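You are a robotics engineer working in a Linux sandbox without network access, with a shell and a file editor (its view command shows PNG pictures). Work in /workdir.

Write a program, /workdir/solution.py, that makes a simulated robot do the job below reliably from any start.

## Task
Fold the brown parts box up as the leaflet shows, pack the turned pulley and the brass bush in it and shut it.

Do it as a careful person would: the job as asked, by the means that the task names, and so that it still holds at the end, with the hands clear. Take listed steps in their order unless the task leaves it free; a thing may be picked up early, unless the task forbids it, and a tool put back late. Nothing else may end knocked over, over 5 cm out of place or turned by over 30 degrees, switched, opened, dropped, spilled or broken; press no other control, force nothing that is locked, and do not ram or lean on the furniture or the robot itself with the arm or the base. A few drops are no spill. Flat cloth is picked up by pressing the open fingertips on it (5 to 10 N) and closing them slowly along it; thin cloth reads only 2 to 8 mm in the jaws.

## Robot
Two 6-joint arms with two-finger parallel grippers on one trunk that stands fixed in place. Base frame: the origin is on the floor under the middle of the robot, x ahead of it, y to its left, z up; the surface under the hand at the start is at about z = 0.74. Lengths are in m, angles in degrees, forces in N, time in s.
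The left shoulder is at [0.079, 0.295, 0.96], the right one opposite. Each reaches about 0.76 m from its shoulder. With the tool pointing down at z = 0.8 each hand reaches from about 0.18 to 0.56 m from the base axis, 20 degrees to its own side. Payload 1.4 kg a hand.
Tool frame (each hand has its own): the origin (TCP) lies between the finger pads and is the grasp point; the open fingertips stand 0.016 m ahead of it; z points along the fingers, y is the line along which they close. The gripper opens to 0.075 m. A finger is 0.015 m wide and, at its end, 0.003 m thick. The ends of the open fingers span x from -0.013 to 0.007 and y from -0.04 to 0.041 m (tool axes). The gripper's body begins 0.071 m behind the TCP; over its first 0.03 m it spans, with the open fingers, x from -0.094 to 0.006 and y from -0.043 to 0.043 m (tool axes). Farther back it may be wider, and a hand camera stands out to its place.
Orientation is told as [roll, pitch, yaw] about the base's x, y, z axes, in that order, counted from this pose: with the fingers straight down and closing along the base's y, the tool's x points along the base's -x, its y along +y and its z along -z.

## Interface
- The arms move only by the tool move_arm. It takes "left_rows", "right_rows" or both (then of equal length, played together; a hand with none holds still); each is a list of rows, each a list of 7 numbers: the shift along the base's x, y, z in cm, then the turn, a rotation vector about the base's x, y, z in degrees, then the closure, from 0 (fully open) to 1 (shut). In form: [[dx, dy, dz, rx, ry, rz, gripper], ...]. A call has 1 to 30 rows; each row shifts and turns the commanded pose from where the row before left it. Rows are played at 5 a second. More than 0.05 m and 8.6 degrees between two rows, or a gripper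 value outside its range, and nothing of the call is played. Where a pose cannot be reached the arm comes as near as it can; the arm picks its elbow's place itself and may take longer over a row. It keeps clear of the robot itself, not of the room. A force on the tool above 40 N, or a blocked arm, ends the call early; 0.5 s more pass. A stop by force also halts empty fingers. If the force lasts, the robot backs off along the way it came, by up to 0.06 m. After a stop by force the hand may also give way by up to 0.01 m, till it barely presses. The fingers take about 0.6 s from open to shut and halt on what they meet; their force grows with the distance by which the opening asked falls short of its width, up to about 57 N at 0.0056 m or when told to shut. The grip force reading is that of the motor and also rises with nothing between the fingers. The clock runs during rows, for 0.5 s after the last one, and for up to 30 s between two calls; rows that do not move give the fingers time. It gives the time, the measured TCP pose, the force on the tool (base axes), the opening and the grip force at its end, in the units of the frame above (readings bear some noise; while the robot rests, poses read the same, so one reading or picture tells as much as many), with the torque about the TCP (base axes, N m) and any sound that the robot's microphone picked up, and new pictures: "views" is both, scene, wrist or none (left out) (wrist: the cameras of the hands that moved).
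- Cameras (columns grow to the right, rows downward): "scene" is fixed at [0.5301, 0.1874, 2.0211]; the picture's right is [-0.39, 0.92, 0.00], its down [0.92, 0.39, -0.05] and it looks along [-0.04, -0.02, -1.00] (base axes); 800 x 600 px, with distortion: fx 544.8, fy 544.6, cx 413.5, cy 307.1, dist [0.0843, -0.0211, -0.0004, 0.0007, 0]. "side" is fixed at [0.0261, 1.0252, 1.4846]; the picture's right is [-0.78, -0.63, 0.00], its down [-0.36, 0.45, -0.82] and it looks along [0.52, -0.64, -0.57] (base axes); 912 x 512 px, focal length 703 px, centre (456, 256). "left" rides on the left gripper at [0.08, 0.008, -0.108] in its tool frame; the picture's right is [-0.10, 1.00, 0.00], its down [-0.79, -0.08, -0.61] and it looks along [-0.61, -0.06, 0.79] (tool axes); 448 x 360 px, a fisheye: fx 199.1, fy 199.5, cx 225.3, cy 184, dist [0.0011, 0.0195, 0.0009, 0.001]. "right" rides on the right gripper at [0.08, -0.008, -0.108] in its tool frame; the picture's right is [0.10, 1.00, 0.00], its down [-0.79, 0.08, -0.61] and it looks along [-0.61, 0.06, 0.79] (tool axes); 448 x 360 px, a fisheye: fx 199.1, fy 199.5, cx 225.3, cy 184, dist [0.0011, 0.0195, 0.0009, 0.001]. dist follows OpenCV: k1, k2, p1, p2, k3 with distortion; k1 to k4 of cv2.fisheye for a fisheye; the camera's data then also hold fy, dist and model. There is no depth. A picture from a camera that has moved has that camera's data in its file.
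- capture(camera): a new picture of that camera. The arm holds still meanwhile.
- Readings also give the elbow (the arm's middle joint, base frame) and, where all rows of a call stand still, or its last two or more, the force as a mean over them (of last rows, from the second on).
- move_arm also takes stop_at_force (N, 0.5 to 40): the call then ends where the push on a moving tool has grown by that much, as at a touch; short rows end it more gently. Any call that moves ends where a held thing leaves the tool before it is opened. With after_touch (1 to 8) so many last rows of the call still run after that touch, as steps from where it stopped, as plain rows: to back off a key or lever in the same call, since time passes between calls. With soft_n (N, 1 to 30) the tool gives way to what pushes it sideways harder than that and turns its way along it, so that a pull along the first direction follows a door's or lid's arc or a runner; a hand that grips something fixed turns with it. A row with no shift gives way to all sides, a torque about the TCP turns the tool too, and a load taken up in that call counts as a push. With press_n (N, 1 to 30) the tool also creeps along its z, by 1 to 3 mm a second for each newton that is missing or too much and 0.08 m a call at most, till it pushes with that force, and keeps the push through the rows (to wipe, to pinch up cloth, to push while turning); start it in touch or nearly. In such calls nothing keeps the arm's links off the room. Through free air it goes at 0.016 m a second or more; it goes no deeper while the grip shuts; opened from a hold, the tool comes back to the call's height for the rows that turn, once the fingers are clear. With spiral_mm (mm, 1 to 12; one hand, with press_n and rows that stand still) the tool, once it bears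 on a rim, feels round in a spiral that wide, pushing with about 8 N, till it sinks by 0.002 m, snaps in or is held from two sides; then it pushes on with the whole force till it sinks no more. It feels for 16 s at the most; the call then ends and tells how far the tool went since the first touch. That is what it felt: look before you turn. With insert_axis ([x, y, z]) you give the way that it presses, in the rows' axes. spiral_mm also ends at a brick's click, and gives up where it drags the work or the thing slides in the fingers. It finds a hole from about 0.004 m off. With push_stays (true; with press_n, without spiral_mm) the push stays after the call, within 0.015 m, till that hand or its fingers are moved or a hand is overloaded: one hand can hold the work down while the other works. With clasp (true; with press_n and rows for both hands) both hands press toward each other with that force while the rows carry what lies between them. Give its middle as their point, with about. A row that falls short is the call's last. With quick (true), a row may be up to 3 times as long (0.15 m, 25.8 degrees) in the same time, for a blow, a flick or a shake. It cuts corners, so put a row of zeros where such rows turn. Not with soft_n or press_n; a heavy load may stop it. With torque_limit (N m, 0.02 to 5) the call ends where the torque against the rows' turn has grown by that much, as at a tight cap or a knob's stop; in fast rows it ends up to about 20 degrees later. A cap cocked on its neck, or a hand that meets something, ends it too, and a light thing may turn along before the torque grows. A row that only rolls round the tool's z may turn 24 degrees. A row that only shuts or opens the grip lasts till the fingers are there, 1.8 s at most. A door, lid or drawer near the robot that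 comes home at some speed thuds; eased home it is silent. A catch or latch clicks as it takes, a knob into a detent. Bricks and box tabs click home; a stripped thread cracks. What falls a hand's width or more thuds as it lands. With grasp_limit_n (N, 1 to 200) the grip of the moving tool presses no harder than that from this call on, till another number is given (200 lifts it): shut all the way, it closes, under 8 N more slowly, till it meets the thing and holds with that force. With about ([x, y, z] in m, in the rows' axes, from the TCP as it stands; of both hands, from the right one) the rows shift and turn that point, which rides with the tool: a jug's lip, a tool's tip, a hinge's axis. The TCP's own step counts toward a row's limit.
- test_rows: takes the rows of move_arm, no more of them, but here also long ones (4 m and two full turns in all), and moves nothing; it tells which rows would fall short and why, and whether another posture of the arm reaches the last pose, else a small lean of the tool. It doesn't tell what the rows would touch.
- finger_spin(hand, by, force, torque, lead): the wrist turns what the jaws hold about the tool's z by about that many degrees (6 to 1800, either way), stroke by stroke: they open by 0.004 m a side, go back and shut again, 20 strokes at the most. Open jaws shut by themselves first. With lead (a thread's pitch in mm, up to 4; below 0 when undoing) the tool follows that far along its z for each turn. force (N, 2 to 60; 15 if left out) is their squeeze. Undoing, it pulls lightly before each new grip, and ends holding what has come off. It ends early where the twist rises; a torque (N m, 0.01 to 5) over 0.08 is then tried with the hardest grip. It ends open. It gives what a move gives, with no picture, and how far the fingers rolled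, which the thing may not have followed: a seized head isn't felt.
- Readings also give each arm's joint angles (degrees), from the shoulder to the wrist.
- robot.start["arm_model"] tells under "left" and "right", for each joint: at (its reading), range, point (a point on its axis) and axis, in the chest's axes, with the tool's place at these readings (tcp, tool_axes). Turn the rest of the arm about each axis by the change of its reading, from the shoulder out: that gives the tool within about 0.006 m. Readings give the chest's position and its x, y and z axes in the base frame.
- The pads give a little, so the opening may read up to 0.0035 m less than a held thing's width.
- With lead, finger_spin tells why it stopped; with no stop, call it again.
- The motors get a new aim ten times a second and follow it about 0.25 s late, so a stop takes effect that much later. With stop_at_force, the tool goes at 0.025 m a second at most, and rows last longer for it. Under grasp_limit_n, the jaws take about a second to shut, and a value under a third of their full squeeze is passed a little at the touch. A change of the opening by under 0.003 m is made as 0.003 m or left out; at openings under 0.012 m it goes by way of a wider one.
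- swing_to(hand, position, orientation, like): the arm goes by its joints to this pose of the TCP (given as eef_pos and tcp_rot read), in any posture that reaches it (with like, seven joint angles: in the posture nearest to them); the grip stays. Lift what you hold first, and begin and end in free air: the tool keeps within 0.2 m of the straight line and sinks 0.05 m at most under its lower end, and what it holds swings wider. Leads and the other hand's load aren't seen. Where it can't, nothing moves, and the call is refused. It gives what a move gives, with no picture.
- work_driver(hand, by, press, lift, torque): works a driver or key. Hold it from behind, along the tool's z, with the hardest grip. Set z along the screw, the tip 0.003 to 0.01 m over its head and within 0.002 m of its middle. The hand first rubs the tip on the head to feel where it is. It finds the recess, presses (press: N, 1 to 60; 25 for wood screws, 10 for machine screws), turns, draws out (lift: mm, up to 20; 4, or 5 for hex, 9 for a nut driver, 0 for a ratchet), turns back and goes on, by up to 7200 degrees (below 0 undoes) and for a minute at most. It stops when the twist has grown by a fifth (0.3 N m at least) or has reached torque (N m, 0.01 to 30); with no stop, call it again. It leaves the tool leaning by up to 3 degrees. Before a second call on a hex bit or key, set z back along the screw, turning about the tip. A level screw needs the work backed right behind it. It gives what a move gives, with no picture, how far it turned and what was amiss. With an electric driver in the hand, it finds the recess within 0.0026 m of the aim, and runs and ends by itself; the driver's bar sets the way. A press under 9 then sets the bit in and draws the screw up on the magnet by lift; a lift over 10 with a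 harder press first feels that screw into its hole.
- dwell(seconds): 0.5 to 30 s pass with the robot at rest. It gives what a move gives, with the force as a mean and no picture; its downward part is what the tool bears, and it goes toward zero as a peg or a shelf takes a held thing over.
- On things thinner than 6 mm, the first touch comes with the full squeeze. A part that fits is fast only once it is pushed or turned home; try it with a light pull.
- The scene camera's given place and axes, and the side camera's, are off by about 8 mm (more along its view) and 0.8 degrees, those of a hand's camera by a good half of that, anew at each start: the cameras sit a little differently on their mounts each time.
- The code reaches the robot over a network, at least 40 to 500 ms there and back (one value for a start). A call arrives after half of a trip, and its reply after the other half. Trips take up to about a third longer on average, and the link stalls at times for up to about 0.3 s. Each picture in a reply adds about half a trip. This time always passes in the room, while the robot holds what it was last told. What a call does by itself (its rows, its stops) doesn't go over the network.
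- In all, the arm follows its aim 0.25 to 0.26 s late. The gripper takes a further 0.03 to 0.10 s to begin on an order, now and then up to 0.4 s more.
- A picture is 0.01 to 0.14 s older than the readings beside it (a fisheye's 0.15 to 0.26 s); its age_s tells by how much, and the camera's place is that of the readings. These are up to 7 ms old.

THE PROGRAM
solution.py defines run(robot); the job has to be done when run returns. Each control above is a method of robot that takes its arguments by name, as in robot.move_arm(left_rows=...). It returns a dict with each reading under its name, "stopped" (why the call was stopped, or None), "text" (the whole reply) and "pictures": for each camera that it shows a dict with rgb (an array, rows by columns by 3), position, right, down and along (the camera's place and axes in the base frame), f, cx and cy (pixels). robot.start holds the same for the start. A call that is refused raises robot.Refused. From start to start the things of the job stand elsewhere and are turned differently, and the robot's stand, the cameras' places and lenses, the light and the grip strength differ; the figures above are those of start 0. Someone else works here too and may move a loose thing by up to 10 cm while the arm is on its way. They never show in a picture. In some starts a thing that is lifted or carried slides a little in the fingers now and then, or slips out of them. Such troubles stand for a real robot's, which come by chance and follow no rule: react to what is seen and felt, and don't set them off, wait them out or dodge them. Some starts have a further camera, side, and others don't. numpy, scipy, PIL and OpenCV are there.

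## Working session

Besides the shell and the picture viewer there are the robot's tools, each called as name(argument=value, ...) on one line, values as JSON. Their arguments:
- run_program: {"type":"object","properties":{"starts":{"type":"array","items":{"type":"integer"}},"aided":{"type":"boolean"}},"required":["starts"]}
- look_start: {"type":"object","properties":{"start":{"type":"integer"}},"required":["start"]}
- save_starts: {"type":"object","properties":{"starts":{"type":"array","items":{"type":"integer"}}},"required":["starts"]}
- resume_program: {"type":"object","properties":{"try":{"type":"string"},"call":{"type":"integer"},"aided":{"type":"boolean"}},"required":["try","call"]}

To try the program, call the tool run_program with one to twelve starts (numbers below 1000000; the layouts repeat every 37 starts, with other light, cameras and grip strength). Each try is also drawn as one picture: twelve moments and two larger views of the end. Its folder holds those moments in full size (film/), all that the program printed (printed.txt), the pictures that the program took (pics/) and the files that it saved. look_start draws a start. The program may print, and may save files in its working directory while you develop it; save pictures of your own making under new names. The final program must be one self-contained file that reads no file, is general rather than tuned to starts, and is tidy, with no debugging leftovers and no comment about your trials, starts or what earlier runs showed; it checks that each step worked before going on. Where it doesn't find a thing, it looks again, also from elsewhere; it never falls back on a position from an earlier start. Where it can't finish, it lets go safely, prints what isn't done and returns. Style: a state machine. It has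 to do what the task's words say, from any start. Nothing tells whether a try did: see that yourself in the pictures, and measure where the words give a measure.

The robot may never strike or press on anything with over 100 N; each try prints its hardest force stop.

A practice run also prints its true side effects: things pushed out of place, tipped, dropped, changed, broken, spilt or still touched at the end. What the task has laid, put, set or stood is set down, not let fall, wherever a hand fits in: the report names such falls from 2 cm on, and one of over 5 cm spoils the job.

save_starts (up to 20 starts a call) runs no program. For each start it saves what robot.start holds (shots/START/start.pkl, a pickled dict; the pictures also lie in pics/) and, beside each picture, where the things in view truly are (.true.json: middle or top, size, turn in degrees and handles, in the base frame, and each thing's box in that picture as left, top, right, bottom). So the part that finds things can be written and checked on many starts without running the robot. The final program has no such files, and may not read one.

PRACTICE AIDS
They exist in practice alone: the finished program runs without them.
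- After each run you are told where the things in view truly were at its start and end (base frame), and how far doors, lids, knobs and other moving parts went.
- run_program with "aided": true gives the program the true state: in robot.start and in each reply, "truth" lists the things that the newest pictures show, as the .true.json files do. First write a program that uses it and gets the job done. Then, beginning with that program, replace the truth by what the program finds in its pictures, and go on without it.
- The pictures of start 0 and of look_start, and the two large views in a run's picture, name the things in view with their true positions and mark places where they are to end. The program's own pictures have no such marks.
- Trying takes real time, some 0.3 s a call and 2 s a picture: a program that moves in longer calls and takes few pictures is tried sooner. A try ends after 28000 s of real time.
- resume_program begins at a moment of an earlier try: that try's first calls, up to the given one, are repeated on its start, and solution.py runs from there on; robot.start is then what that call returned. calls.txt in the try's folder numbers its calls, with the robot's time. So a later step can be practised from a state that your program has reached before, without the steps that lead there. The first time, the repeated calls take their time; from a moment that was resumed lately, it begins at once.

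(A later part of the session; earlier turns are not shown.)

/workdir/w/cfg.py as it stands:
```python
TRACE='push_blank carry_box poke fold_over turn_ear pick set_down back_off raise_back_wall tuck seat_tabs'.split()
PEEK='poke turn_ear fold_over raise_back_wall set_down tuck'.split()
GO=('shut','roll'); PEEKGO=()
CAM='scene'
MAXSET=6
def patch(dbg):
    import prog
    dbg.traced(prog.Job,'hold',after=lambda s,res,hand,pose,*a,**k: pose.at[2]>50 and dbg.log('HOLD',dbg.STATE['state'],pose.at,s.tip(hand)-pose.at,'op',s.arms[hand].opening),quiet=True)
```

```bash
cd /workdir && ls runs/128_start3877 | tr '\n' ' ' | cut -c1-900; echo; sed -n 365,392p runs/128_start3877/calls.txt | cut -c1-200; cat w/dbg.py
```

```text
calls.txt film film.png out.txt pics printed.txt prog_used.txt s_0.pkl s_11.pkl s_116.pkl s_120.pkl s_124.pkl s_143.pkl s_144.pkl s_147.pkl s_154.pkl s_157.pkl s_161.pkl s_173.pkl s_187.pkl s_191.pkl s_195.pkl s_208.pkl s_213.pkl s_217.pkl s_229.pkl s_242.pkl s_246.pkl s_250.pkl s_263.pkl s_266.pkl s_269.pkl s_276.pkl s_279.pkl s_283.pkl s_29.pkl s_292.pkl s_302.pkl s_303.pkl s_305.pkl s_350.pkl s_353.pkl s_360.pkl s_363.pkl s_367.pkl s_387.pkl s_395.pkl s_398.pkl s_402.pkl s_421.pkl s_429.pkl s_432.pkl s_436.pkl s_444.pkl s_45.pkl s_453.pkl s_456.pkl s_460.pkl s_468.pkl s_477.pkl s_48.pkl s_480.pkl s_484.pkl s_500.pkl s_509.pkl s_51.pkl s_512.pkl s_516.pkl s_537.pkl s_541.pkl s_545.pkl s_56.pkl s_565.pkl s_566.pkl s_569.pkl s_576.pkl s_579.pkl s_583.pkl s_59.pkl s_603.pkl s_604.pkl s_607.pkl s_611.pkl s_629.pkl s_63.pkl s_632.pkl s_657.pkl s_66.pkl s_679.pkl s_68.pkl s_682.pkl s_685.pkl

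365 840.5 s move_arm
366 845.6 s move_arm
367 845.6 s capture
368 849.3 s move_arm
369 851.1 s move_arm
370 852.5 s move_arm
371 853.7 s move_arm
372 854.7 s move_arm
373 855.6 s move_arm
374 856.6 s move_arm
375 857.6 s move_arm
376 862.2 s dwell
377 864.8 s move_arm
378 864.9 s capture
379 866.7 s move_arm
380 873.0 s move_arm
381 881.5 s dwell
382 884.5 s move_arm
383 886.3 s move_arm
384 889.5 s move_arm
385 893.4 s move_arm
386 897.1 s move_arm
387 897.1 s capture
388 898.4 s capture
389 898.5 s capture
390 899.9 s move_arm
391 901.3 s move_arm
392 902.2 s swing_to
"""dev harness: logs, truth comparison, checkpoints"""
import sys,os,pickle,time,shutil,json,traceback,functools
import numpy as np, cv2
import prog
from prog import *
CFG={}
exec(open('/workdir/w/cfg.py').read(),CFG)
OUT=None; STATE=dict(calls=0,time=0.,truth={},depth=0,job=None,nview=0)
SHORT={'left side':'ls','right side':'rs','left front ear':'lfe','right front ear':'rfe','left back ear':'lbe','right back ear':'rbe','front wall':'fw','wall top':'wt','inner wall':'iw','back wall':'bw','lid':'l','flap':'fl','left wing':'lw','right wing':'rw'}
TRUE={'flap':'lid flap','left wing':'left lid wing','right wing':'right lid wing'}
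def log(*a):
    OUT.write('%4d %6.1f '%(STATE['calls'],STATE['time'])+' '*STATE['depth']+' '.join(fmt(x) for x in a)+'\n'); OUT.flush()
def fmt(x):
    if isinstance(x,np.ndarray): return '['+' '.join('%.1f'%v for v in x.ravel()[:9])+']'
    if isinstance(x,(float,np.floating)): return '%.1f'%x
    if isinstance(x,Fold): return x.name
    if isinstance(x,Part): return x.name
    if isinstance(x,Pose): return fmt(x.at)
    if isinstance(x,dict): return ' '.join('%s%.0f'%(SHORT.get(k,k),v) for k,v in x.items() if abs(v)>1.5)
    if isinstance(x,list) and len(x)>3: return '[..%d]'%len(x)
    if isinstance(x,(tuple,list)): return '('+','.join(fmt(v) for v in x)+')'
    return str(x)
def true_place(T):
    b=T.get('brown parts box')
    if not b: return None
    c=np.array(b['centre'][:2]); y=np.radians(b['yaw'])
    P=[T['brown parts box '+n]['centre'][:2] for n in ('lid','inner wall','back wall','wall top','front wall','lid flap') if 'brown parts box '+n in T]+[c]
    P=np.array(P); yaw=b['yaw']
    if len(P)>2:
        u,s,v=np.linalg.svd(P-P.mean(0)); Y_=v[0]
        if Y_@np.array([-np.sin(y),np.cos(y)])<0: Y_=-Y_
        y2=np.degrees(np.arctan2(-Y_[0],Y_[1]))
        if abs(wrap(y2-yaw))<.7: yaw=y2
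    return np.r_[c*1e3,yaw]
def true_angles(T):
    return {n:T['brown parts box '+TRUE.get(n,n)]['now'] for n in SHORT if 'brown parts box '+TRUE.get(n,n) in T}
def true_parts(T):
    return {k:np.array(T[n]['centre'])*1e3-TABLE_TOP for k,n in (('pulley','turned pulley'),('bush','brass bush')) if n in T}
class Proxy:
    def __init__(s,r): s.r=r; s.start=r.start; s.Refused=r.Refused; s.aided='truth' in r.start
    def __getattr__(s,name):
        def call(**k):
            STATE['calls']+=1
            try: rep=getattr(s.r,name)(**k)
            except s.r.Refused as e:
                log('REFUSED',name,e); raise
            STATE['time']=rep.get('time',STATE['time']); STATE['reply']=rep
            if name=='capture' and 'truth' in rep: STATE['truth']={t['name']:t for t in rep['truth']}
            if rep.get('stopped'): log('STOPPED',rep['stopped'])
            for line in rep['text'].splitlines():
                if line.startswith('heard') or 'out of reach' in line: log('TEXT',line[:200])
            return rep
        return call
def peek(label='',cam='scene'):
    job=STATE['job']; r=job.rig.robot
    if not r.aided and cam=='scene' : return
    if cam=='side' and CFG.get('NOSIDE'): cam='scene'
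    r.capture(camera=cam); T=STATE['truth']
    if T:
        now=dict(true_angles(T)); old=STATE.setdefault('shown',{}); new={k:v for k,v in now.items() if abs(v-old.get(k,0))>=1}; old.update(new)
        tp=true_place(T); tilt=T.get('brown parts box',{}).get('tilt'); moved=tp is not None and distance(tp,STATE.get('shownplace',tp+9))>1.4
        if moved: STATE['shownplace']=tp
        log('TRUE',label,tp if moved else '','tilt%d'%tilt if tilt else '',' '.join('%s%.0f'%(SHORT[k],v) for k,v in new.items()),*[k[0]+fmt(v) for k,v in true_parts(T).items() if STATE['state'] in('pack','clear')])
def traced(cls,name,after=None,quiet=False):
    f=getattr(cls,name)
    @functools.wraps(f)
    def g(self,*a,**k):
        if not quiet: log(name,*a)
        STATE['depth']+=1
        try:
            res=f(self,*a,**k)
            if after: after(self,res,*a,**k)
            return res
        finally: STATE['depth']-=1
    setattr(cls,name,g)
def save_view(view,**extra):
    STATE['nview']+=1
    lens={k:v for k,v in view.lens.items() if k!='rgb'}
    pickle.dump(dict(lens=lens,png=cv2.imencode('.png',view.lens['rgb'][...,::-1])[1],arm=view.arm,table=[t.astype(np.int16) for t in view.table],truth=getattr(view,'truth',None),**extra),open('v%03d.pkl'%STATE['nview'],'wb'))
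    return 'v%d'%STATE['nview']
def checkpoint():
    s,state=STATE['job'],STATE['state']
    robot,s.rig.robot=s.rig.robot,None; views,s.views=s.views,(s.views if state in('survey','calibrate','clear') else [])
    pickle.dump((s,state,STATE['calls']),open('s_%d.pkl'%(STATE['calls']),'wb')); s.rig.robot,s.views=robot,views
def install():
    vi=View.__init__
    def view_init(s,*a,**k): vi(s,*a,**k); s.truth=STATE['truth']; s.table=a[2:]
    View.__init__=view_init
    fe=prog.fit_edges
    def fit(*a,**k): STATE['fit']=fe(*a,**k); return STATE['fit']
    prog.fit_edges=fit
    lo=Tracker.locate
    def locate(s,view,guesses=({},),calibrate=False):
        before=s.place; n=save_view(view,place=s.place,angles=dict(s.angles),guesses=guesses,calibrate=calibrate,spread=s.spread.copy(),kind='box'); t=time.process_time(); les=sum(s.lessons.values())
        ok=lo(s,view,guesses,calibrate); f=STATE['fit']; T=view.truth; tp=true_place(T) if T else None
        d=lambda a,b: vec(*(a-b)[:2],wrap(a[2]-b[2]))
        log('locate',n,view.arm.hand[0],'OK' if ok else 'FAIL','L'*(sum(s.lessons.values())-les),'m%d c%.2f s%.2f'%(f.matched,f.conflict,f.spill),s.place,'mv',d(s.place,before),*(('err',d(s.place,tp)) if tp is not None else ()),
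            *(('|',{k:s.angles.get(k,0) for k in guesses[0]}) if guesses[0] else ()),*(('| T',{k:true_angles(T).get(k,999) for k in guesses[0]}) if T and guesses[0] else ()))
        if STATE['state'] not in('survey','calibrate','clear'): checkpoint()
        return ok
    Tracker.locate=locate
    sp=Hands.spot_part
    fp=prog.find_part
    def find_part_(*a,**k): STATE['part']=fp(*a,**k); return STATE['part']
    prog.find_part=find_part_
    def spot_part(s,view,part,*a,**k):
        at=sp(s,view,part,*a,**k); n=save_view(view,kind='part',part=part.name,args=a); tp=true_parts(view.truth or {}).get(part.name); best,cl=STATE['part'][:2]
        log('spot',n,part,'OK' if at is not None else 'none','%.2f'%cl,best[:2],*(('err',(best-tp)[:2]) if tp is not None else ()))
        return at
    Hands.spot_part=spot_part
    for name in CFG.get('TRACE',()):
        if hasattr(Job,name): traced(Job,name,after=(lambda s,res,*a,n=name,**k: peek(n)) if name in CFG.get('PEEK',()) else None)
    if CFG.get('GO'):
        def after(s,res,hand,*poses,**k):
            if STATE.get('state') in CFG['GO']:
                p=poses[-1]; r=STATE['reply']
                log('go',hand[0],p.at,'miss',s.tip(hand,p.point)-p.at,*(('rot',turn_of(about_z(-s.box.place[2])@s.arms[hand].measured().turn@p.turn.T)) if CFG.get('ROT') else ()),'op',s.arms[hand].opening,'/%.0f'%r[hand+'_finger_force'],'F',np.array(r[hand+'_contact_force'])@about_z(s.box.place[2]))
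                if STATE.get('state') in CFG.get('PEEKGO',()): peek(cam=CFG.get('CAM','scene'))
        traced(Job,'go',after=after,quiet=True)
        go=Job.go
        def split(s,hand,*poses,**k):
            if CFG.get('SPLIT') and CFG['SPLIT'](STATE['state'],hand,sys._getframe(1).f_code.co_name):
                for p in poses[:-1]: go(s,hand,p,**{a:b for a,b in k.items() if a!='rest'})
                return go(s,hand,poses[-1],**k)
            return go(s,hand,*poses,**k)
        Job.go=split
    en=Job.enter
    def enter(s,state):
        STATE['state']=state; STATE['depth']=0
        checkpoint(); robot=s.rig.robot
        log('=====',state)
        if state==CFG.get('STOP'): peek('stop'); return 'done'
        try: return en(s,state)
        except (Setback,robot.Refused) as e:
            tb=traceback.extract_tb(e.__traceback__)
            log('SETBACK',e,'@',' '.join('%s:%d'%(f.name,f.lineno) for f in tb if f.filename.endswith('prog.py'))); peek('setback',CFG.get('CAM','scene'))
            STATE.setdefault('setbacks',Counter())[state]+=1
            if sum(STATE['setbacks'].values())>CFG.get('MAXSET',99): return 'done'
            raise
    Job.enter=enter
    if 'patch' in CFG: CFG['patch'](sys.modules[__name__])
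def run(robot):
    global OUT
    OUT=open('out.txt','w'); shutil.copy('/workdir/w/prog.py','prog_used.txt'); install(); t0=time.time()
    robot=Proxy(robot); STATE['truth']={t['name']:t for t in robot.start.get('truth',[])}; STATE['time']=robot.start.get('time',0)
    if CFG.get('RESUME'):
        job,state,STATE['calls']=pickle.load(open(CFG['RESUME'],'rb')); job.rig.robot=robot; state=CFG.get('STATE') or state
        if 'left_tcp_rot' in robot.start:
            for arm in job.arms.values(): arm.read(robot.start)
        job.__dict__.setdefault('tries',Counter()); job.box.angles={**dict.fromkeys(NAMES,0),**job.box.angles}; job.__dict__.setdefault('near_misses',Counter()); job.__dict__.setdefault('station',None); job.__dict__.setdefault('futile',[]); [a.__dict__.setdefault('table_colours',[]) for a in job.arms.values()]; job.box.__dict__.setdefault('foreign',.08)
        if job.planner: job.planner=Planner(job.rig,job.room)
    else: job,state=Job(robot),'survey'
    STATE['job']=job; STATE['state']=state
    try:
        if 'script' in CFG: CFG['script'](job,sys.modules[__name__])
        else: job.run(state)
    except Exception: log('CRASH',traceback.format_exc()); print(traceback.format_exc()[-400:])
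    log('END setbacks',str(dict(STATE.get('setbacks',{}))),'real %.0f s cpu %.0f s'%(time.time()-t0,time.process_time()))
@functools.lru_cache(None)
def old_whites_(D,hand):
    import glob; out=[]
    for p in sorted(glob.glob(D+'/v*.pkl'))[:14]:
        d=pickle.load(open(p,'rb'))
        if d['arm'].hand==hand: d['arm'].table_colours=out; View(dict(d['lens'],rgb=cv2.imdecode(d['png'],1)[...,::-1]),d['arm'],*d.get('table',()))
    return out
def old_whites(D,hand): return list(old_whites_(D,hand))
def load_view(path):
    d=pickle.load(open(path,'rb'))
    if not hasattr(d['arm'],'table_colours'): d['arm'].table_colours=old_whites(os.path.dirname(path),d['arm'].hand)
    d['view']=View(dict(d['lens'],rgb=cv2.imdecode(d['png'],1)[...,::-1]),d['arm'],*d.get('table',())); return d
```

```bash
cd /workdir && python3 w/sv.py 128_3877/72 128_3877/75 128_3877/78 128_3877/81 128_3877/74 128_3877/87
```

```text
128_3877/72 True 119 0.00 [286.3 -2.0 -98.7] fw90 wt82 iw98 ls86 lw7 lfe79 lbe84 rs86 rfe80 rbe85 | T ls90 rs90 lfe90 lbe88 rbe87 wt80 iw99 lw6 cam [59.4 123.5 251.1]
128_3877/75 True 110 0.01 [286.7 -0.8 -98.6] fw90 wt82 iw98 ls86 lw52 lfe79 lbe84 rs86 rfe80 rbe85 | T ls90 rs90 lfe90 lbe88 rbe87 wt80 iw99 lw15 cam [60.6 122.7 250.1]
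128_3877/78 True 85 0.01 [286.0 -2.4 -98.4] fw90 wt82 iw98 ls86 lw71 lfe79 lbe84 rs86 rfe80 rbe85 | T ls90 rs90 lfe90 lbe88 rbe87 wt80 iw99 lw15 cam [74.4 106.6 214.5]
128_3877/81 True 102 0.00 [287.1 -1.2 -98.4] fw90 wt82 iw98 ls86 lw16 lfe79 lbe84 rs86 rfe80 rbe85 | T ls90 rs90 lfe90 lbe88 rbe87 wt80 iw99 lw15 cam [75.0 103.9 216.7]
128_3877/74 True 89 0.01 [287.6 2.2 -98.7] fw90 wt82 iw98 ls85 lw7 lfe79 lbe84 rs86 rfe80 rbe85 | T ls90 rs90 lbe88 rbe87 fw90 wt80 iw99 lw6 cam [-150.8 107.7 212.9]
128_3877/87 True 102 0.00 [288.9 0.2 -98.2] fw90 wt82 iw98 ls86 lw91 lfe79 lbe84 rs86 rfe80 rbe85 | T ls89 rs90 lfe90 lbe87 rbe87 wt80 iw99 lw96 cam [74.1 103.9 217.7]
```

View /tmp/v.png

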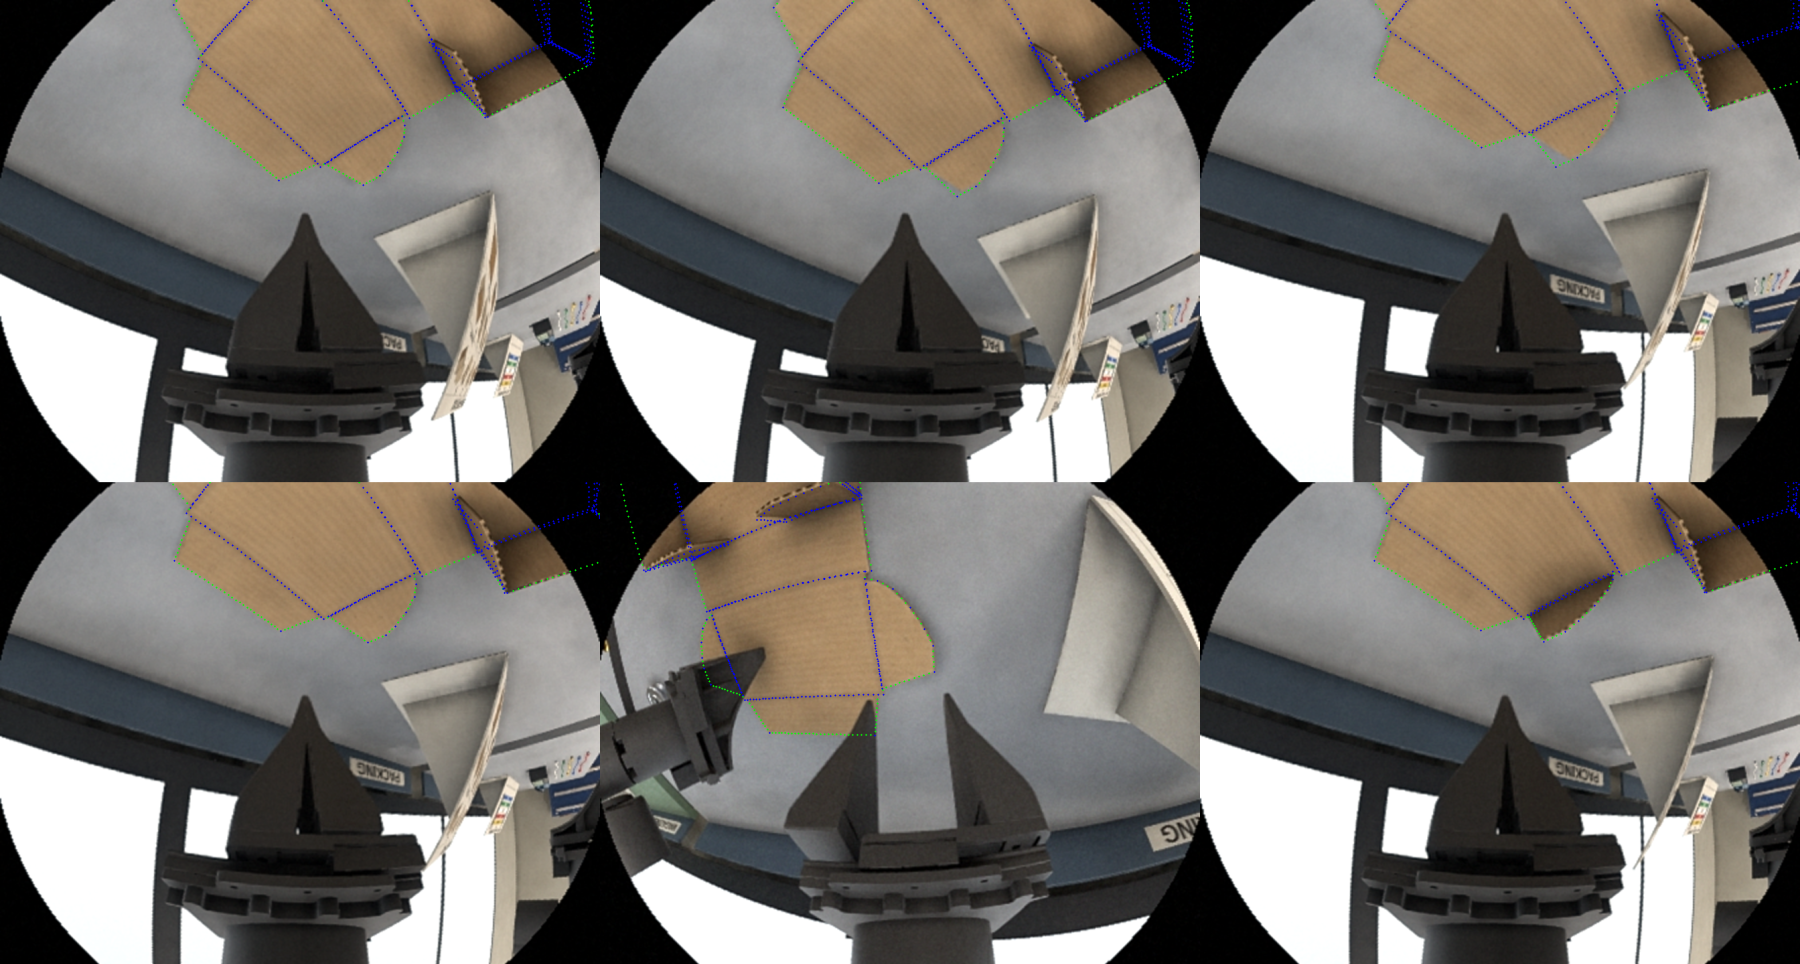

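```bash
cd /workdir && ls runs/128_start3877/pics | sed -E 's/^[0-9]+_//' | sort | uniq -c; cat > w/cfg.py <<'E'
TRACE=['poke','fold_over'];PEEK=['poke','fold_over'];GO=('wings',);PEEKGO=('wings',);CAM='scene';MAXSET=1;ROT=1
SPLIT=lambda state,hand,fn: fn=='fold_over' and hand=='left'
RESUME='/workdir/runs/128_start3877/s_360.pkl';STOP='flap'
E
./build
```

```text
     44 left.json
     44 left.png
     64 right.json
     64 right.png
     38 scene.json
     38 scene.png
      1 side.json
      1 side.png
```

resume_program(try="128_start3877", call=360, aided=true)

```text
start 3877: the program ran to its end; ended at 1029 s after 202 calls; force stops 0; side effects: none; picture: runs/129_start3877/film.png
truly, at the start (base frame, m): brown parts box middle [0.38, -0.04, 0.741], turned -109.0 degrees; turned pulley middle [0.439, -0.313, 0.748], turned -30.0 degrees; brown parts box inside top [0.381, -0.04, 0.743], turned -109.0 degrees; brass bush middle [0.318, -0.257, 0.749], turned 129.0 degrees; brown parts box wall top middle [0.264, 0.001, 0.741], turned to -0.0 degrees (shut 90.0, open 0.0); brown parts box front wall middle [0.294, -0.01, 0.741], turned to -0.0 degrees (shut 90.0, open 0.0); brown parts box inner wall middle [0.234, 0.012, 0.741], turned to -0.0 degrees (shut 90.0, open 0.0); brown parts box left front ear middle [0.337, 0.103, 0.741], turned to -0.0 degrees (shut 90.0, open 0.0); brown parts box right front ear middle [0.257, -0.124, 0.741], turned to -0.0 degrees (shut 90.0, open 0.0); brown parts box left side middle [0.42, 0.074, 0.741], turned to -0.0 degrees (shut 90.0, open 0.0); brown parts box right side middle [0.34, -0.154, 0.741], turned to -0.0 degrees (shut 90.0, open 0.0); brown parts box back wall middle [0.466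, -0.07, 0.741], turned to -0.0 degrees (shut 90.0, open 0.0); brown parts box left back ear middle [0.502, 0.045, 0.741], turned to 0.0 degrees (shut 90.0, open 0.0); brown parts box right back ear middle [0.423, -0.182, 0.741], turned to 0.0 degrees (shut 90.0, open 0.0); brown parts box right lid wing middle [0.513, -0.201, 0.741], turned to 0.0 degrees (shut 90.0, open 0.0); brown parts box lid middle [0.546, -0.098, 0.741], turned to -0.0 degrees (shut 90.0, open 0.0)
truly, at the end (base frame, m): brown parts box middle [0.274, -0.001, 0.742], turned -100.0 degrees; turned pulley middle [0.439, -0.313, 0.748], turned -30.0 degrees; brown parts box inside top [0.276, -0.002, 0.743], turned -100.0 degrees; brass bush middle [0.299, -0.381, 0.749], turned 77.0 degrees; brown parts box lid middle [0.447, -0.032, 0.741], turned to 0.0 degrees (shut 90.0, open 0.0); brown parts box lid flap middle [0.527, -0.046, 0.742], turned to 0.1 degrees (shut 90.0, open 0.0); brown parts box left lid wing middle [0.469, 0.072, 0.748], turned to 17.4 degrees (shut 90.0, open 0.0); brown parts box back wall middle [0.363, -0.017, 0.742], turned to -0.1 degrees (shut 90.0, open 0.0); brown parts box left back ear middle [0.343, 0.05, 0.771], turned to 87.5 degrees (shut 90.0, open 0.0); brown parts box right back ear middle [0.322, -0.073, 0.771], turned to 87.3 degrees (shut 90.0, open 0.0); brown parts box right lid wing middle [0.431, -0.139, 0.742], turned to 0.4 degrees (shut 90.0, open 0.0); brown parts box left side middle [0.29, 0.089, 0.771], turned to 89.5 degrees (shut 90.0, open 0.0); brown parts box right side middle [0.258, -0.092, 0.771], turned to 89.7 degrees (shut 90.0, open 0.0); brown parts box wall top middle [0.216, 0.009, 0.8], turned to 80.0 degrees (shut 90.0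, open 0.0); brown parts box inner wall middle [0.22, 0.008, 0.772], turned to 99.2 degrees (shut 90.0, open 0.0); brown parts box left front ear middle [0.227, 0.07, 0.771], turned to 89.6 degrees (shut 90.0, open 0.0)
truly, parts that move: brown parts box wall top turns from 90 (shut) to 0 (open) degrees: -0 at the start, -0 to 97.3 on the way, 80 at the end; brown parts box front wall turns from 90 (shut) to 0 (open) degrees: -0 at the start, -0.2 to 91 on the way, 89.6 at the end; brown parts box inner wall turns from 90 (shut) to 0 (open) degrees: -0 at the start, -0 to 110.2 on the way, 99.2 at the end; brown parts box left front ear turns from 90 (shut) to 0 (open) degrees: -0 at the start, -29.2 to 139.6 on the way, 89.6 at the end; brown parts box right front ear turns from 90 (shut) to 0 (open) degrees: -0 at the start, -35.8 to 139.3 on the way, 89.6 at the end; brown parts box left side turns from 90 (shut) to 0 (open) degrees: -0 at the start, -0 to 147.3 on the way, 89.5 at the end; brown parts box right side turns from 90 (shut) to 0 (open) degrees: -0 at the start, -0 to 148.9 on the way, 89.7 at the end; brown parts box back wall turns from 90 (shut) to 0 (open) degrees: -0 at the start, -1.4 to 1.1 on the way, -0.1 at the end
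wings: the left wing does not stand
The box is folded, packed and shut.
```

```bash
cd /workdir && sed -E 's/ +/ /g' runs/129_start3877/out.txt | cut -c1-150 | awk '/SETBACK/{n++} n<1' | grep -v "TRUE *$" | head -80; echo ....;  sed -E 's/ +/ /g' runs/129_start3877/out.txt | cut -c1-150 | awk '/SETBACK/{n++} n==1' | grep -v "TRUE *$" | head -42
```

```text
 360 829.0 ===== wings
 360 829.0 fold_over left left wing
 363 843.8 locate v1 r OK m118 c0.02 s0.00 [284.4 -1.4 -99.1] mv [-1.6 -2.0 0.1] err [12.4 1.6 1.1]
 367 855.1 locate v2 l OK m94 c0.01 s0.00 [287.8 1.8 -98.7] mv [3.5 3.2 0.4] err [14.8 4.8 1.6]
 367 855.1 poke left left wing 33 9
 368 858.9 go l [-136.8 191.0 0.0] miss [6.7 -1.3 0.1] rot [-0.1 -0.8 -0.4] op 38.6 /3 F [-9.3 -4.1 3.7]
 369 858.9 TRUE [273.0 -3.0 -100.2] ls90 rs90 lbe88 rbe87 fw90 wt80 iw99
 370 860.9 go l [-134.7 191.0 14.1] miss [5.0 -0.5 -10.6] rot [0.0 -0.8 -0.4] op 38.6 /4 F [-7.5 1.0 -1.6]
 371 860.9 TRUE lw3
 372 862.4 go l [-131.6 191.0 22.1] miss [2.5 0.0 -14.3] rot [-0.1 -0.8 -0.4] op 38.6 /4 F [-8.9 0.9 -1.1]
 373 862.4 TRUE lw8
 374 863.8 go l [-128.8 191.0 27.1] miss [1.6 -0.7 -14.8] rot [-0.1 -0.7 -0.3] op 38.6 /4 F [-9.8 0.0 -1.0]
 375 863.8 TRUE lw13
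 376 864.9 go l [-128.8 191.0 27.1] miss [1.9 -0.6 -14.6] rot [-0.1 -0.7 -0.3] op 39.0 /5 F [-8.7 -1.4 -0.9]
 378 866.0 go l [-128.8 191.0 27.1] miss [3.9 -0.5 -7.6] rot [-0.3 -0.7 -0.4] op 39.0 /5 F [-10.3 -3.0 0.0]
 379 866.0 TRUE lw22
 380 867.1 go l [-128.8 191.0 27.1] miss [4.3 -0.6 -7.3] rot [-0.3 -0.7 -0.4] op 39.0 /5 F [-10.5 -0.3 -0.4]
 382 868.2 go l [-128.8 191.0 27.1] miss [4.4 -0.4 -7.1] rot [-0.3 -0.7 -0.4] op 39.0 /4 F [-10.5 -2.7 0.9]
 385 875.6 go l [-161.8 191.0 19.0] miss [1.3 -2.4 -5.2] rot [-0.3 -0.8 0.0] op 37.8 /0 F [1.0 3.1 0.5]
 386 875.6 TRUE lw7
 387 875.6 TRUE poke 
 388 877.0 go l [-145.8 191.0 7.0] miss [4.2 3.5 4.7] rot [1.4 2.4 -1.0] op 37.8 /0 F [1.3 1.5 0.6]
 390 878.3 go l [-143.8 191.0 0.0] miss [7.4 7.5 9.9] rot [2.6 0.7 -1.3] op 37.8 /0 F [-0.3 0.3 1.6]
 392 879.3 go l [-142.8 191.0 4.0] miss [6.0 2.5 7.2] rot [1.3 0.6 -1.2] op 37.8 /0 F [1.8 -0.3 0.3]
 394 880.4 go l [-132.8 191.0 4.0] miss [-1.2 7.2 9.2] rot [2.0 0.4 -0.6] op 37.8 /0 F [-0.4 0.2 -0.9]
 396 881.5 go l [-132.8 191.0 4.0] miss [14.3 9.7 14.4] rot [2.5 -3.0 -0.6] op 37.8 /0 F [-1.0 -1.1 0.5]
 398 882.5 go l [-131.9 191.0 9.1] miss [19.2 9.9 13.1] rot [2.6 -3.6 -1.0] op 37.8 /0 F [0.0 1.1 0.1]
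 400 883.4 go l [-130.4 191.0 14.2] miss [18.3 7.2 10.5] rot [1.9 -3.5 -0.8] op 37.8 /0 F [0.3 0.2 -0.4]
 402 884.3 go l [-128.4 191.0 19.0] miss [17.3 5.3 7.0] rot [1.5 -3.5 -0.8] op 37.8 /0 F [-0.7 1.1 0.5]
 404 885.2 go l [-126.0 191.0 23.6] miss [16.2 3.7 3.2] rot [1.1 -3.4 -0.8] op 37.8 /0 F [-0.6 0.0 0.0]
 406 886.1 go l [-123.0 191.0 27.9] miss [21.4 -0.5 -0.9] rot [0.5 -3.3 -1.3] op 37.8 /0 F [0.3 1.0 -0.9]
 408 887.0 go l [-122.5 191.0 28.6] miss [20.9 -1.1 -1.3] rot [0.2 -3.3 -1.1] op 37.8 /0 F [0.7 0.2 -0.5]
 410 887.9 go l [-117.4 191.0 33.0] miss [16.2 -8.1 -6.9] rot [-1.4 -2.7 -1.0] op 37.8 /0 F [-0.4 3.0 0.0]
 412 888.8 go l [-111.7 191.0 36.6] miss [12.8 -7.3 -7.0] rot [-1.1 -2.4 -1.0] op 37.8 /0 F [0.7 3.4 -1.3]
 414 889.8 go l [-105.8 191.0 39.3] miss [12.3 -5.2 -5.4] rot [-0.9 -1.9 -1.0] op 37.8 /0 F [0.3 3.6 1.0]
 416 890.9 go l [-100.9 191.0 40.6] miss [10.9 -4.5 -4.4] rot [-0.7 -1.8 -0.9] op 37.8 /0 F [-0.3 2.6 0.1]
 418 891.8 go l [-96.0 191.0 41.3] miss [10.6 -6.8 -4.6] rot [-1.3 -2.0 -1.5] op 37.8 /0 F [0.1 3.5 -0.9]
 420 892.7 go l [-91.1 191.0 42.2] miss [11.3 -8.3 -3.8] rot [-1.2 -2.0 -1.5] op 37.8 /0 F [0.5 2.3 -0.3]
 422 893.6 go l [-86.2 191.0 42.4] miss [12.2 -6.9 -2.7] rot [-1.1 -2.2 -1.5] op 37.8 /0 F [-0.2 2.3 -1.0]
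 424 894.5 go l [-81.3 191.0 42.0] miss [13.2 -6.4 -2.8] rot [-0.9 -2.3 -1.6] op 37.8 /0 F [-0.3 3.2 -0.1]
 426 895.4 go l [-76.4 191.0 41.0] miss [13.0 -5.8 -2.0] rot [-0.5 -2.2 -1.5] op 37.8 /0 F [-0.4 -2.2 0.2]
 428 896.3 go l [-71.6 191.0 39.3] miss [13.1 -5.7 -0.4] rot [-0.3 -1.8 -1.6] op 37.8 /0 F [-1.5 -2.5 1.7]
 430 897.3 go l [-67.1 191.0 36.9] miss [10.4 -6.4 -3.3] rot [-0.4 -1.6 -1.5] op 37.8 /0 F [-0.1 -2.3 0.0]
 432 898.2 go l [-62.9 191.0 33.9] miss [7.4 -8.7 -7.7] rot [-1.1 -0.9 -1.3] op 37.8 /0 F [-1.3 -1.7 0.7]
 434 899.2 go l [-59.0 191.0 30.3] miss [5.0 -9.4 -10.5] rot [-1.5 -0.2 -1.2] op 37.8 /0 F [-1.1 -2.8 1.0]
 436 900.1 go l [-55.7 191.0 26.2] miss [0.9 -10.0 -11.7] rot [-1.6 0.3 -1.1] op 37.8 /0 F [-1.2 -1.8 0.8]
 438 901.0 go l [-53.0 191.0 21.6] miss [-2.5 -9.8 -14.4] rot [-1.8 1.1 -0.5] op 37.8 /0 F [-0.8 -1.8 0.2]
 440 902.1 go l [-52.4 191.0 20.4] miss [-3.5 -10.2 -15.1] rot [-1.8 1.3 -0.4] op 37.8 /0 F [0.3 -2.0 2.0]
 443 911.8 go l [-52.4 191.0 17.4] miss [-2.3 -6.8 -11.6] rot [-1.2 1.1 -0.3] op 37.8 /0 F [-0.5 -0.3 1.4]
 445 913.1 go l [-58.1 191.0 26.2] miss [-3.3 -2.3 -3.4] rot [-0.2 0.8 0.0] op 37.8 /0 F [1.2 0.9 -0.2]
 447 914.2 go l [-65.7 191.0 33.0] miss [-2.1 -2.4 -6.4] rot [-0.3 1.0 0.1] op 37.8 /0 F [1.2 2.0 -0.2]
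 449 915.3 go l [-74.7 191.0 37.5] miss [-3.0 0.0 -5.1] rot [-0.0 1.0 0.2] op 37.8 /0 F [0.5 2.3 -1.4]
 451 916.4 go l [-84.4 191.0 39.4] miss [-2.6 0.2 -5.8] rot [0.0 1.0 0.1] op 37.8 /0 F [-0.1 2.2 -1.2]
 453 917.5 go l [-94.0 191.0 38.7] miss [-1.9 5.9 0.5] rot [1.5 0.5 0.1] op 37.8 /0 F [-0.3 -3.4 0.5]
 459 930.0 locate v3 r OK m122 c0.00 s0.00 [287.0 -1.4 -98.6] mv [-0.8 -3.2 0.1] err [14.0 0.6 1.5] | lw8 | T lw8
 460 930.0 TRUE fold_over lfe90
....
 460 930.0 SETBACK the left wing does not stand @ enter:1813 wings:2022
 461 930.0 TRUE setback 
 467 941.1 ===== wings
 467 941.1 fold_over left left wing
 470 946.1 locate v4 r OK m118 c0.01 s0.00 [285.5 0.2 -98.9] mv [-1.5 1.6 -0.3] err [12.5 2.2 1.3]
 474 957.1 locate v5 l OK m90 c0.01 s0.00 [288.6 2.6 -98.6] mv [3.1 2.4 0.3] err [15.6 4.6 1.6]
 474 957.1 poke left left wing 33 9
 475 960.9 go l [-136.8 191.0 0.0] miss [7.8 -0.1 0.2] rot [-0.2 -1.4 -0.2] op 38.6 /3 F [-8.0 -3.7 4.9]
 477 962.8 go l [-134.7 191.0 14.1] miss [6.7 0.7 -8.7] rot [-0.0 -1.5 -0.3] op 38.6 /4 F [-7.7 -0.1 -0.4]
 478 962.8 TRUE lw13
 479 964.4 go l [-131.6 191.0 22.1] miss [6.0 0.8 -9.3] rot [-0.0 -1.5 -0.3] op 38.6 /4 F [-7.5 0.2 -1.8]
 480 964.4 TRUE lw22
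 481 965.8 go l [-128.8 191.0 27.1] miss [7.1 0.0 -6.9] rot [-0.3 -2.4 -0.1] op 38.6 /3 F [-8.3 -3.0 0.5]
 482 965.8 TRUE lw32
 483 966.9 go l [-128.8 191.0 27.1] miss [8.8 0.1 -4.6] rot [-0.3 -2.2 -0.3] op 38.6 /4 F [-8.7 -2.2 1.9]
 484 966.9 TRUE lw35
 486 974.1 go l [-161.8 191.0 19.0] miss [1.5 -0.6 -3.4] rot [-0.2 -0.7 -0.1] op 37.8 /0 F [-0.3 3.9 -1.5]
 487 974.1 TRUE [274.0 -2.0 -100.1] lw18
 488 974.1 TRUE poke 
 489 975.6 go l [-145.8 191.0 7.0] miss [5.4 6.4 9.9] rot [1.8 1.9 -1.0] op 37.8 /0 F [1.5 2.3 1.9]
 491 976.9 go l [-143.8 191.0 0.0] miss [8.4 12.6 17.1] rot [3.5 0.1 -1.3] op 37.8 /0 F [-0.2 0.5 2.7]
 493 978.0 go l [-142.8 191.0 4.0] miss [7.4 9.9 16.7] rot [2.7 0.0 -0.8] op 37.8 /0 F [0.0 0.4 -0.1]
 495 979.0 go l [-132.8 191.0 4.0] miss [0.4 13.0 17.9] rot [3.1 -0.3 -0.2] op 37.8 /0 F [-1.2 -1.0 0.3]
 497 980.1 go l [-132.8 191.0 4.0] miss [21.2 11.4 20.3] rot [2.9 -3.5 -1.0] op 37.8 /0 F [0.2 -2.2 1.2]
 499 981.1 go l [-131.9 191.0 9.1] miss [24.8 8.8 14.6] rot [2.3 -4.0 -1.1] op 37.8 /0 F [-0.9 -0.4 -0.9]
 501 982.0 go l [-130.4 191.0 14.2] miss [23.0 5.8 10.0] rot [1.5 -3.9 -1.1] op 37.8 /0 F [0.3 0.0 -0.4]
 503 982.9 go l [-128.4 191.0 19.0] miss [21.7 3.8 5.7] rot [1.0 -3.9 -0.9] op 37.8 /0 F [0.2 1.6 -0.4]
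 505 983.8 go l [-126.0 191.0 23.6] miss [21.6 1.8 1.0] rot [0.7 -3.8 -1.0] op 37.8 /0 F [0.9 1.6 -0.6]
 507 984.7 go l [-123.0 191.0 27.9] miss [21.1 -2.5 -2.3] rot [-0.2 -3.7 -1.3] op 37.8 /0 F [0.5 -0.5 -1.0]
 509 985.6 go l [-122.5 191.0 28.6] miss [20.8 -2.3 -1.6] rot [-0.2 -3.7 -1.3] op 37.8 /0 F [-0.6 -0.1 -0.5]
 511 986.5 go l [-117.4 191.0 33.0] miss [18.5 -5.6 -4.7] rot [-1.4 -3.4 -1.2] op 37.8 /0 F [0.7 3.5 -0.6]
 513 987.4 go l [-111.7 191.0 36.6] miss [14.5 -6.0 -5.6] rot [-1.4 -2.8 -1.0] op 37.8 /0 F [-0.0 2.7 -0.2]
 515 988.3 go l [-105.8 191.0 39.3] miss [13.5 -5.2 -4.2] rot [-1.3 -2.4 -1.1] op 37.8 /0 F [0.6 3.3 0.1]
 517 989.2 go l [-100.9 191.0 40.6] miss [12.3 -6.1 -3.0] rot [-1.5 -2.3 -0.9] op 37.8 /0 F [0.6 2.6 0.6]
 519 990.1 go l [-96.0 191.0 41.3] miss [12.0 -6.6 -2.6] rot [-1.5 -2.4 -1.0] op 37.8 /0 F [0.3 2.9 -0.3]
 521 991.1 go l [-91.1 191.0 42.2] miss [14.1 -5.5 -0.6] rot [-1.0 -2.5 -1.3] op 37.8 /0 F [0.3 2.7 -1.3]
 523 992.0 go l [-86.2 191.0 42.4] miss [13.8 -6.0 -1.1] rot [-1.3 -2.6 -1.4] op 37.8 /0 F [0.1 2.8 -1.6]
 525 992.9 go l [-81.3 191.0 42.0] miss [15.1 -6.0 -1.8] rot [-1.1 -2.8 -1.4] op 37.8 /0 F [0.6 3.2 -0.9]
 527 994.0 go l [-76.4 191.0 41.0] miss [16.0 -1.7 -0.3] rot [0.1 -2.8 -1.5] op 37.8 /0 F [-0.4 -0.4 -0.2]
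 529 994.9 go l [-71.6 191.0 39.3] miss [14.2 -3.2 0.7] rot [-0.0 -2.5 -1.5] op 37.8 /0 F [0.2 -2.1 0.2]
 531 995.8 go l [-67.1 191.0 36.9] miss [12.1 -5.9 -2.1] rot [-0.6 -1.9 -1.5] op 37.8 /0 F [-0.9 -2.7 1.0]
 533 996.8 go l [-62.9 191.0 33.9] miss [9.9 -7.4 -4.1] rot [-0.8 -1.3 -1.3] op 37.8 /0 F [-0.5 -0.8 1.3]
```

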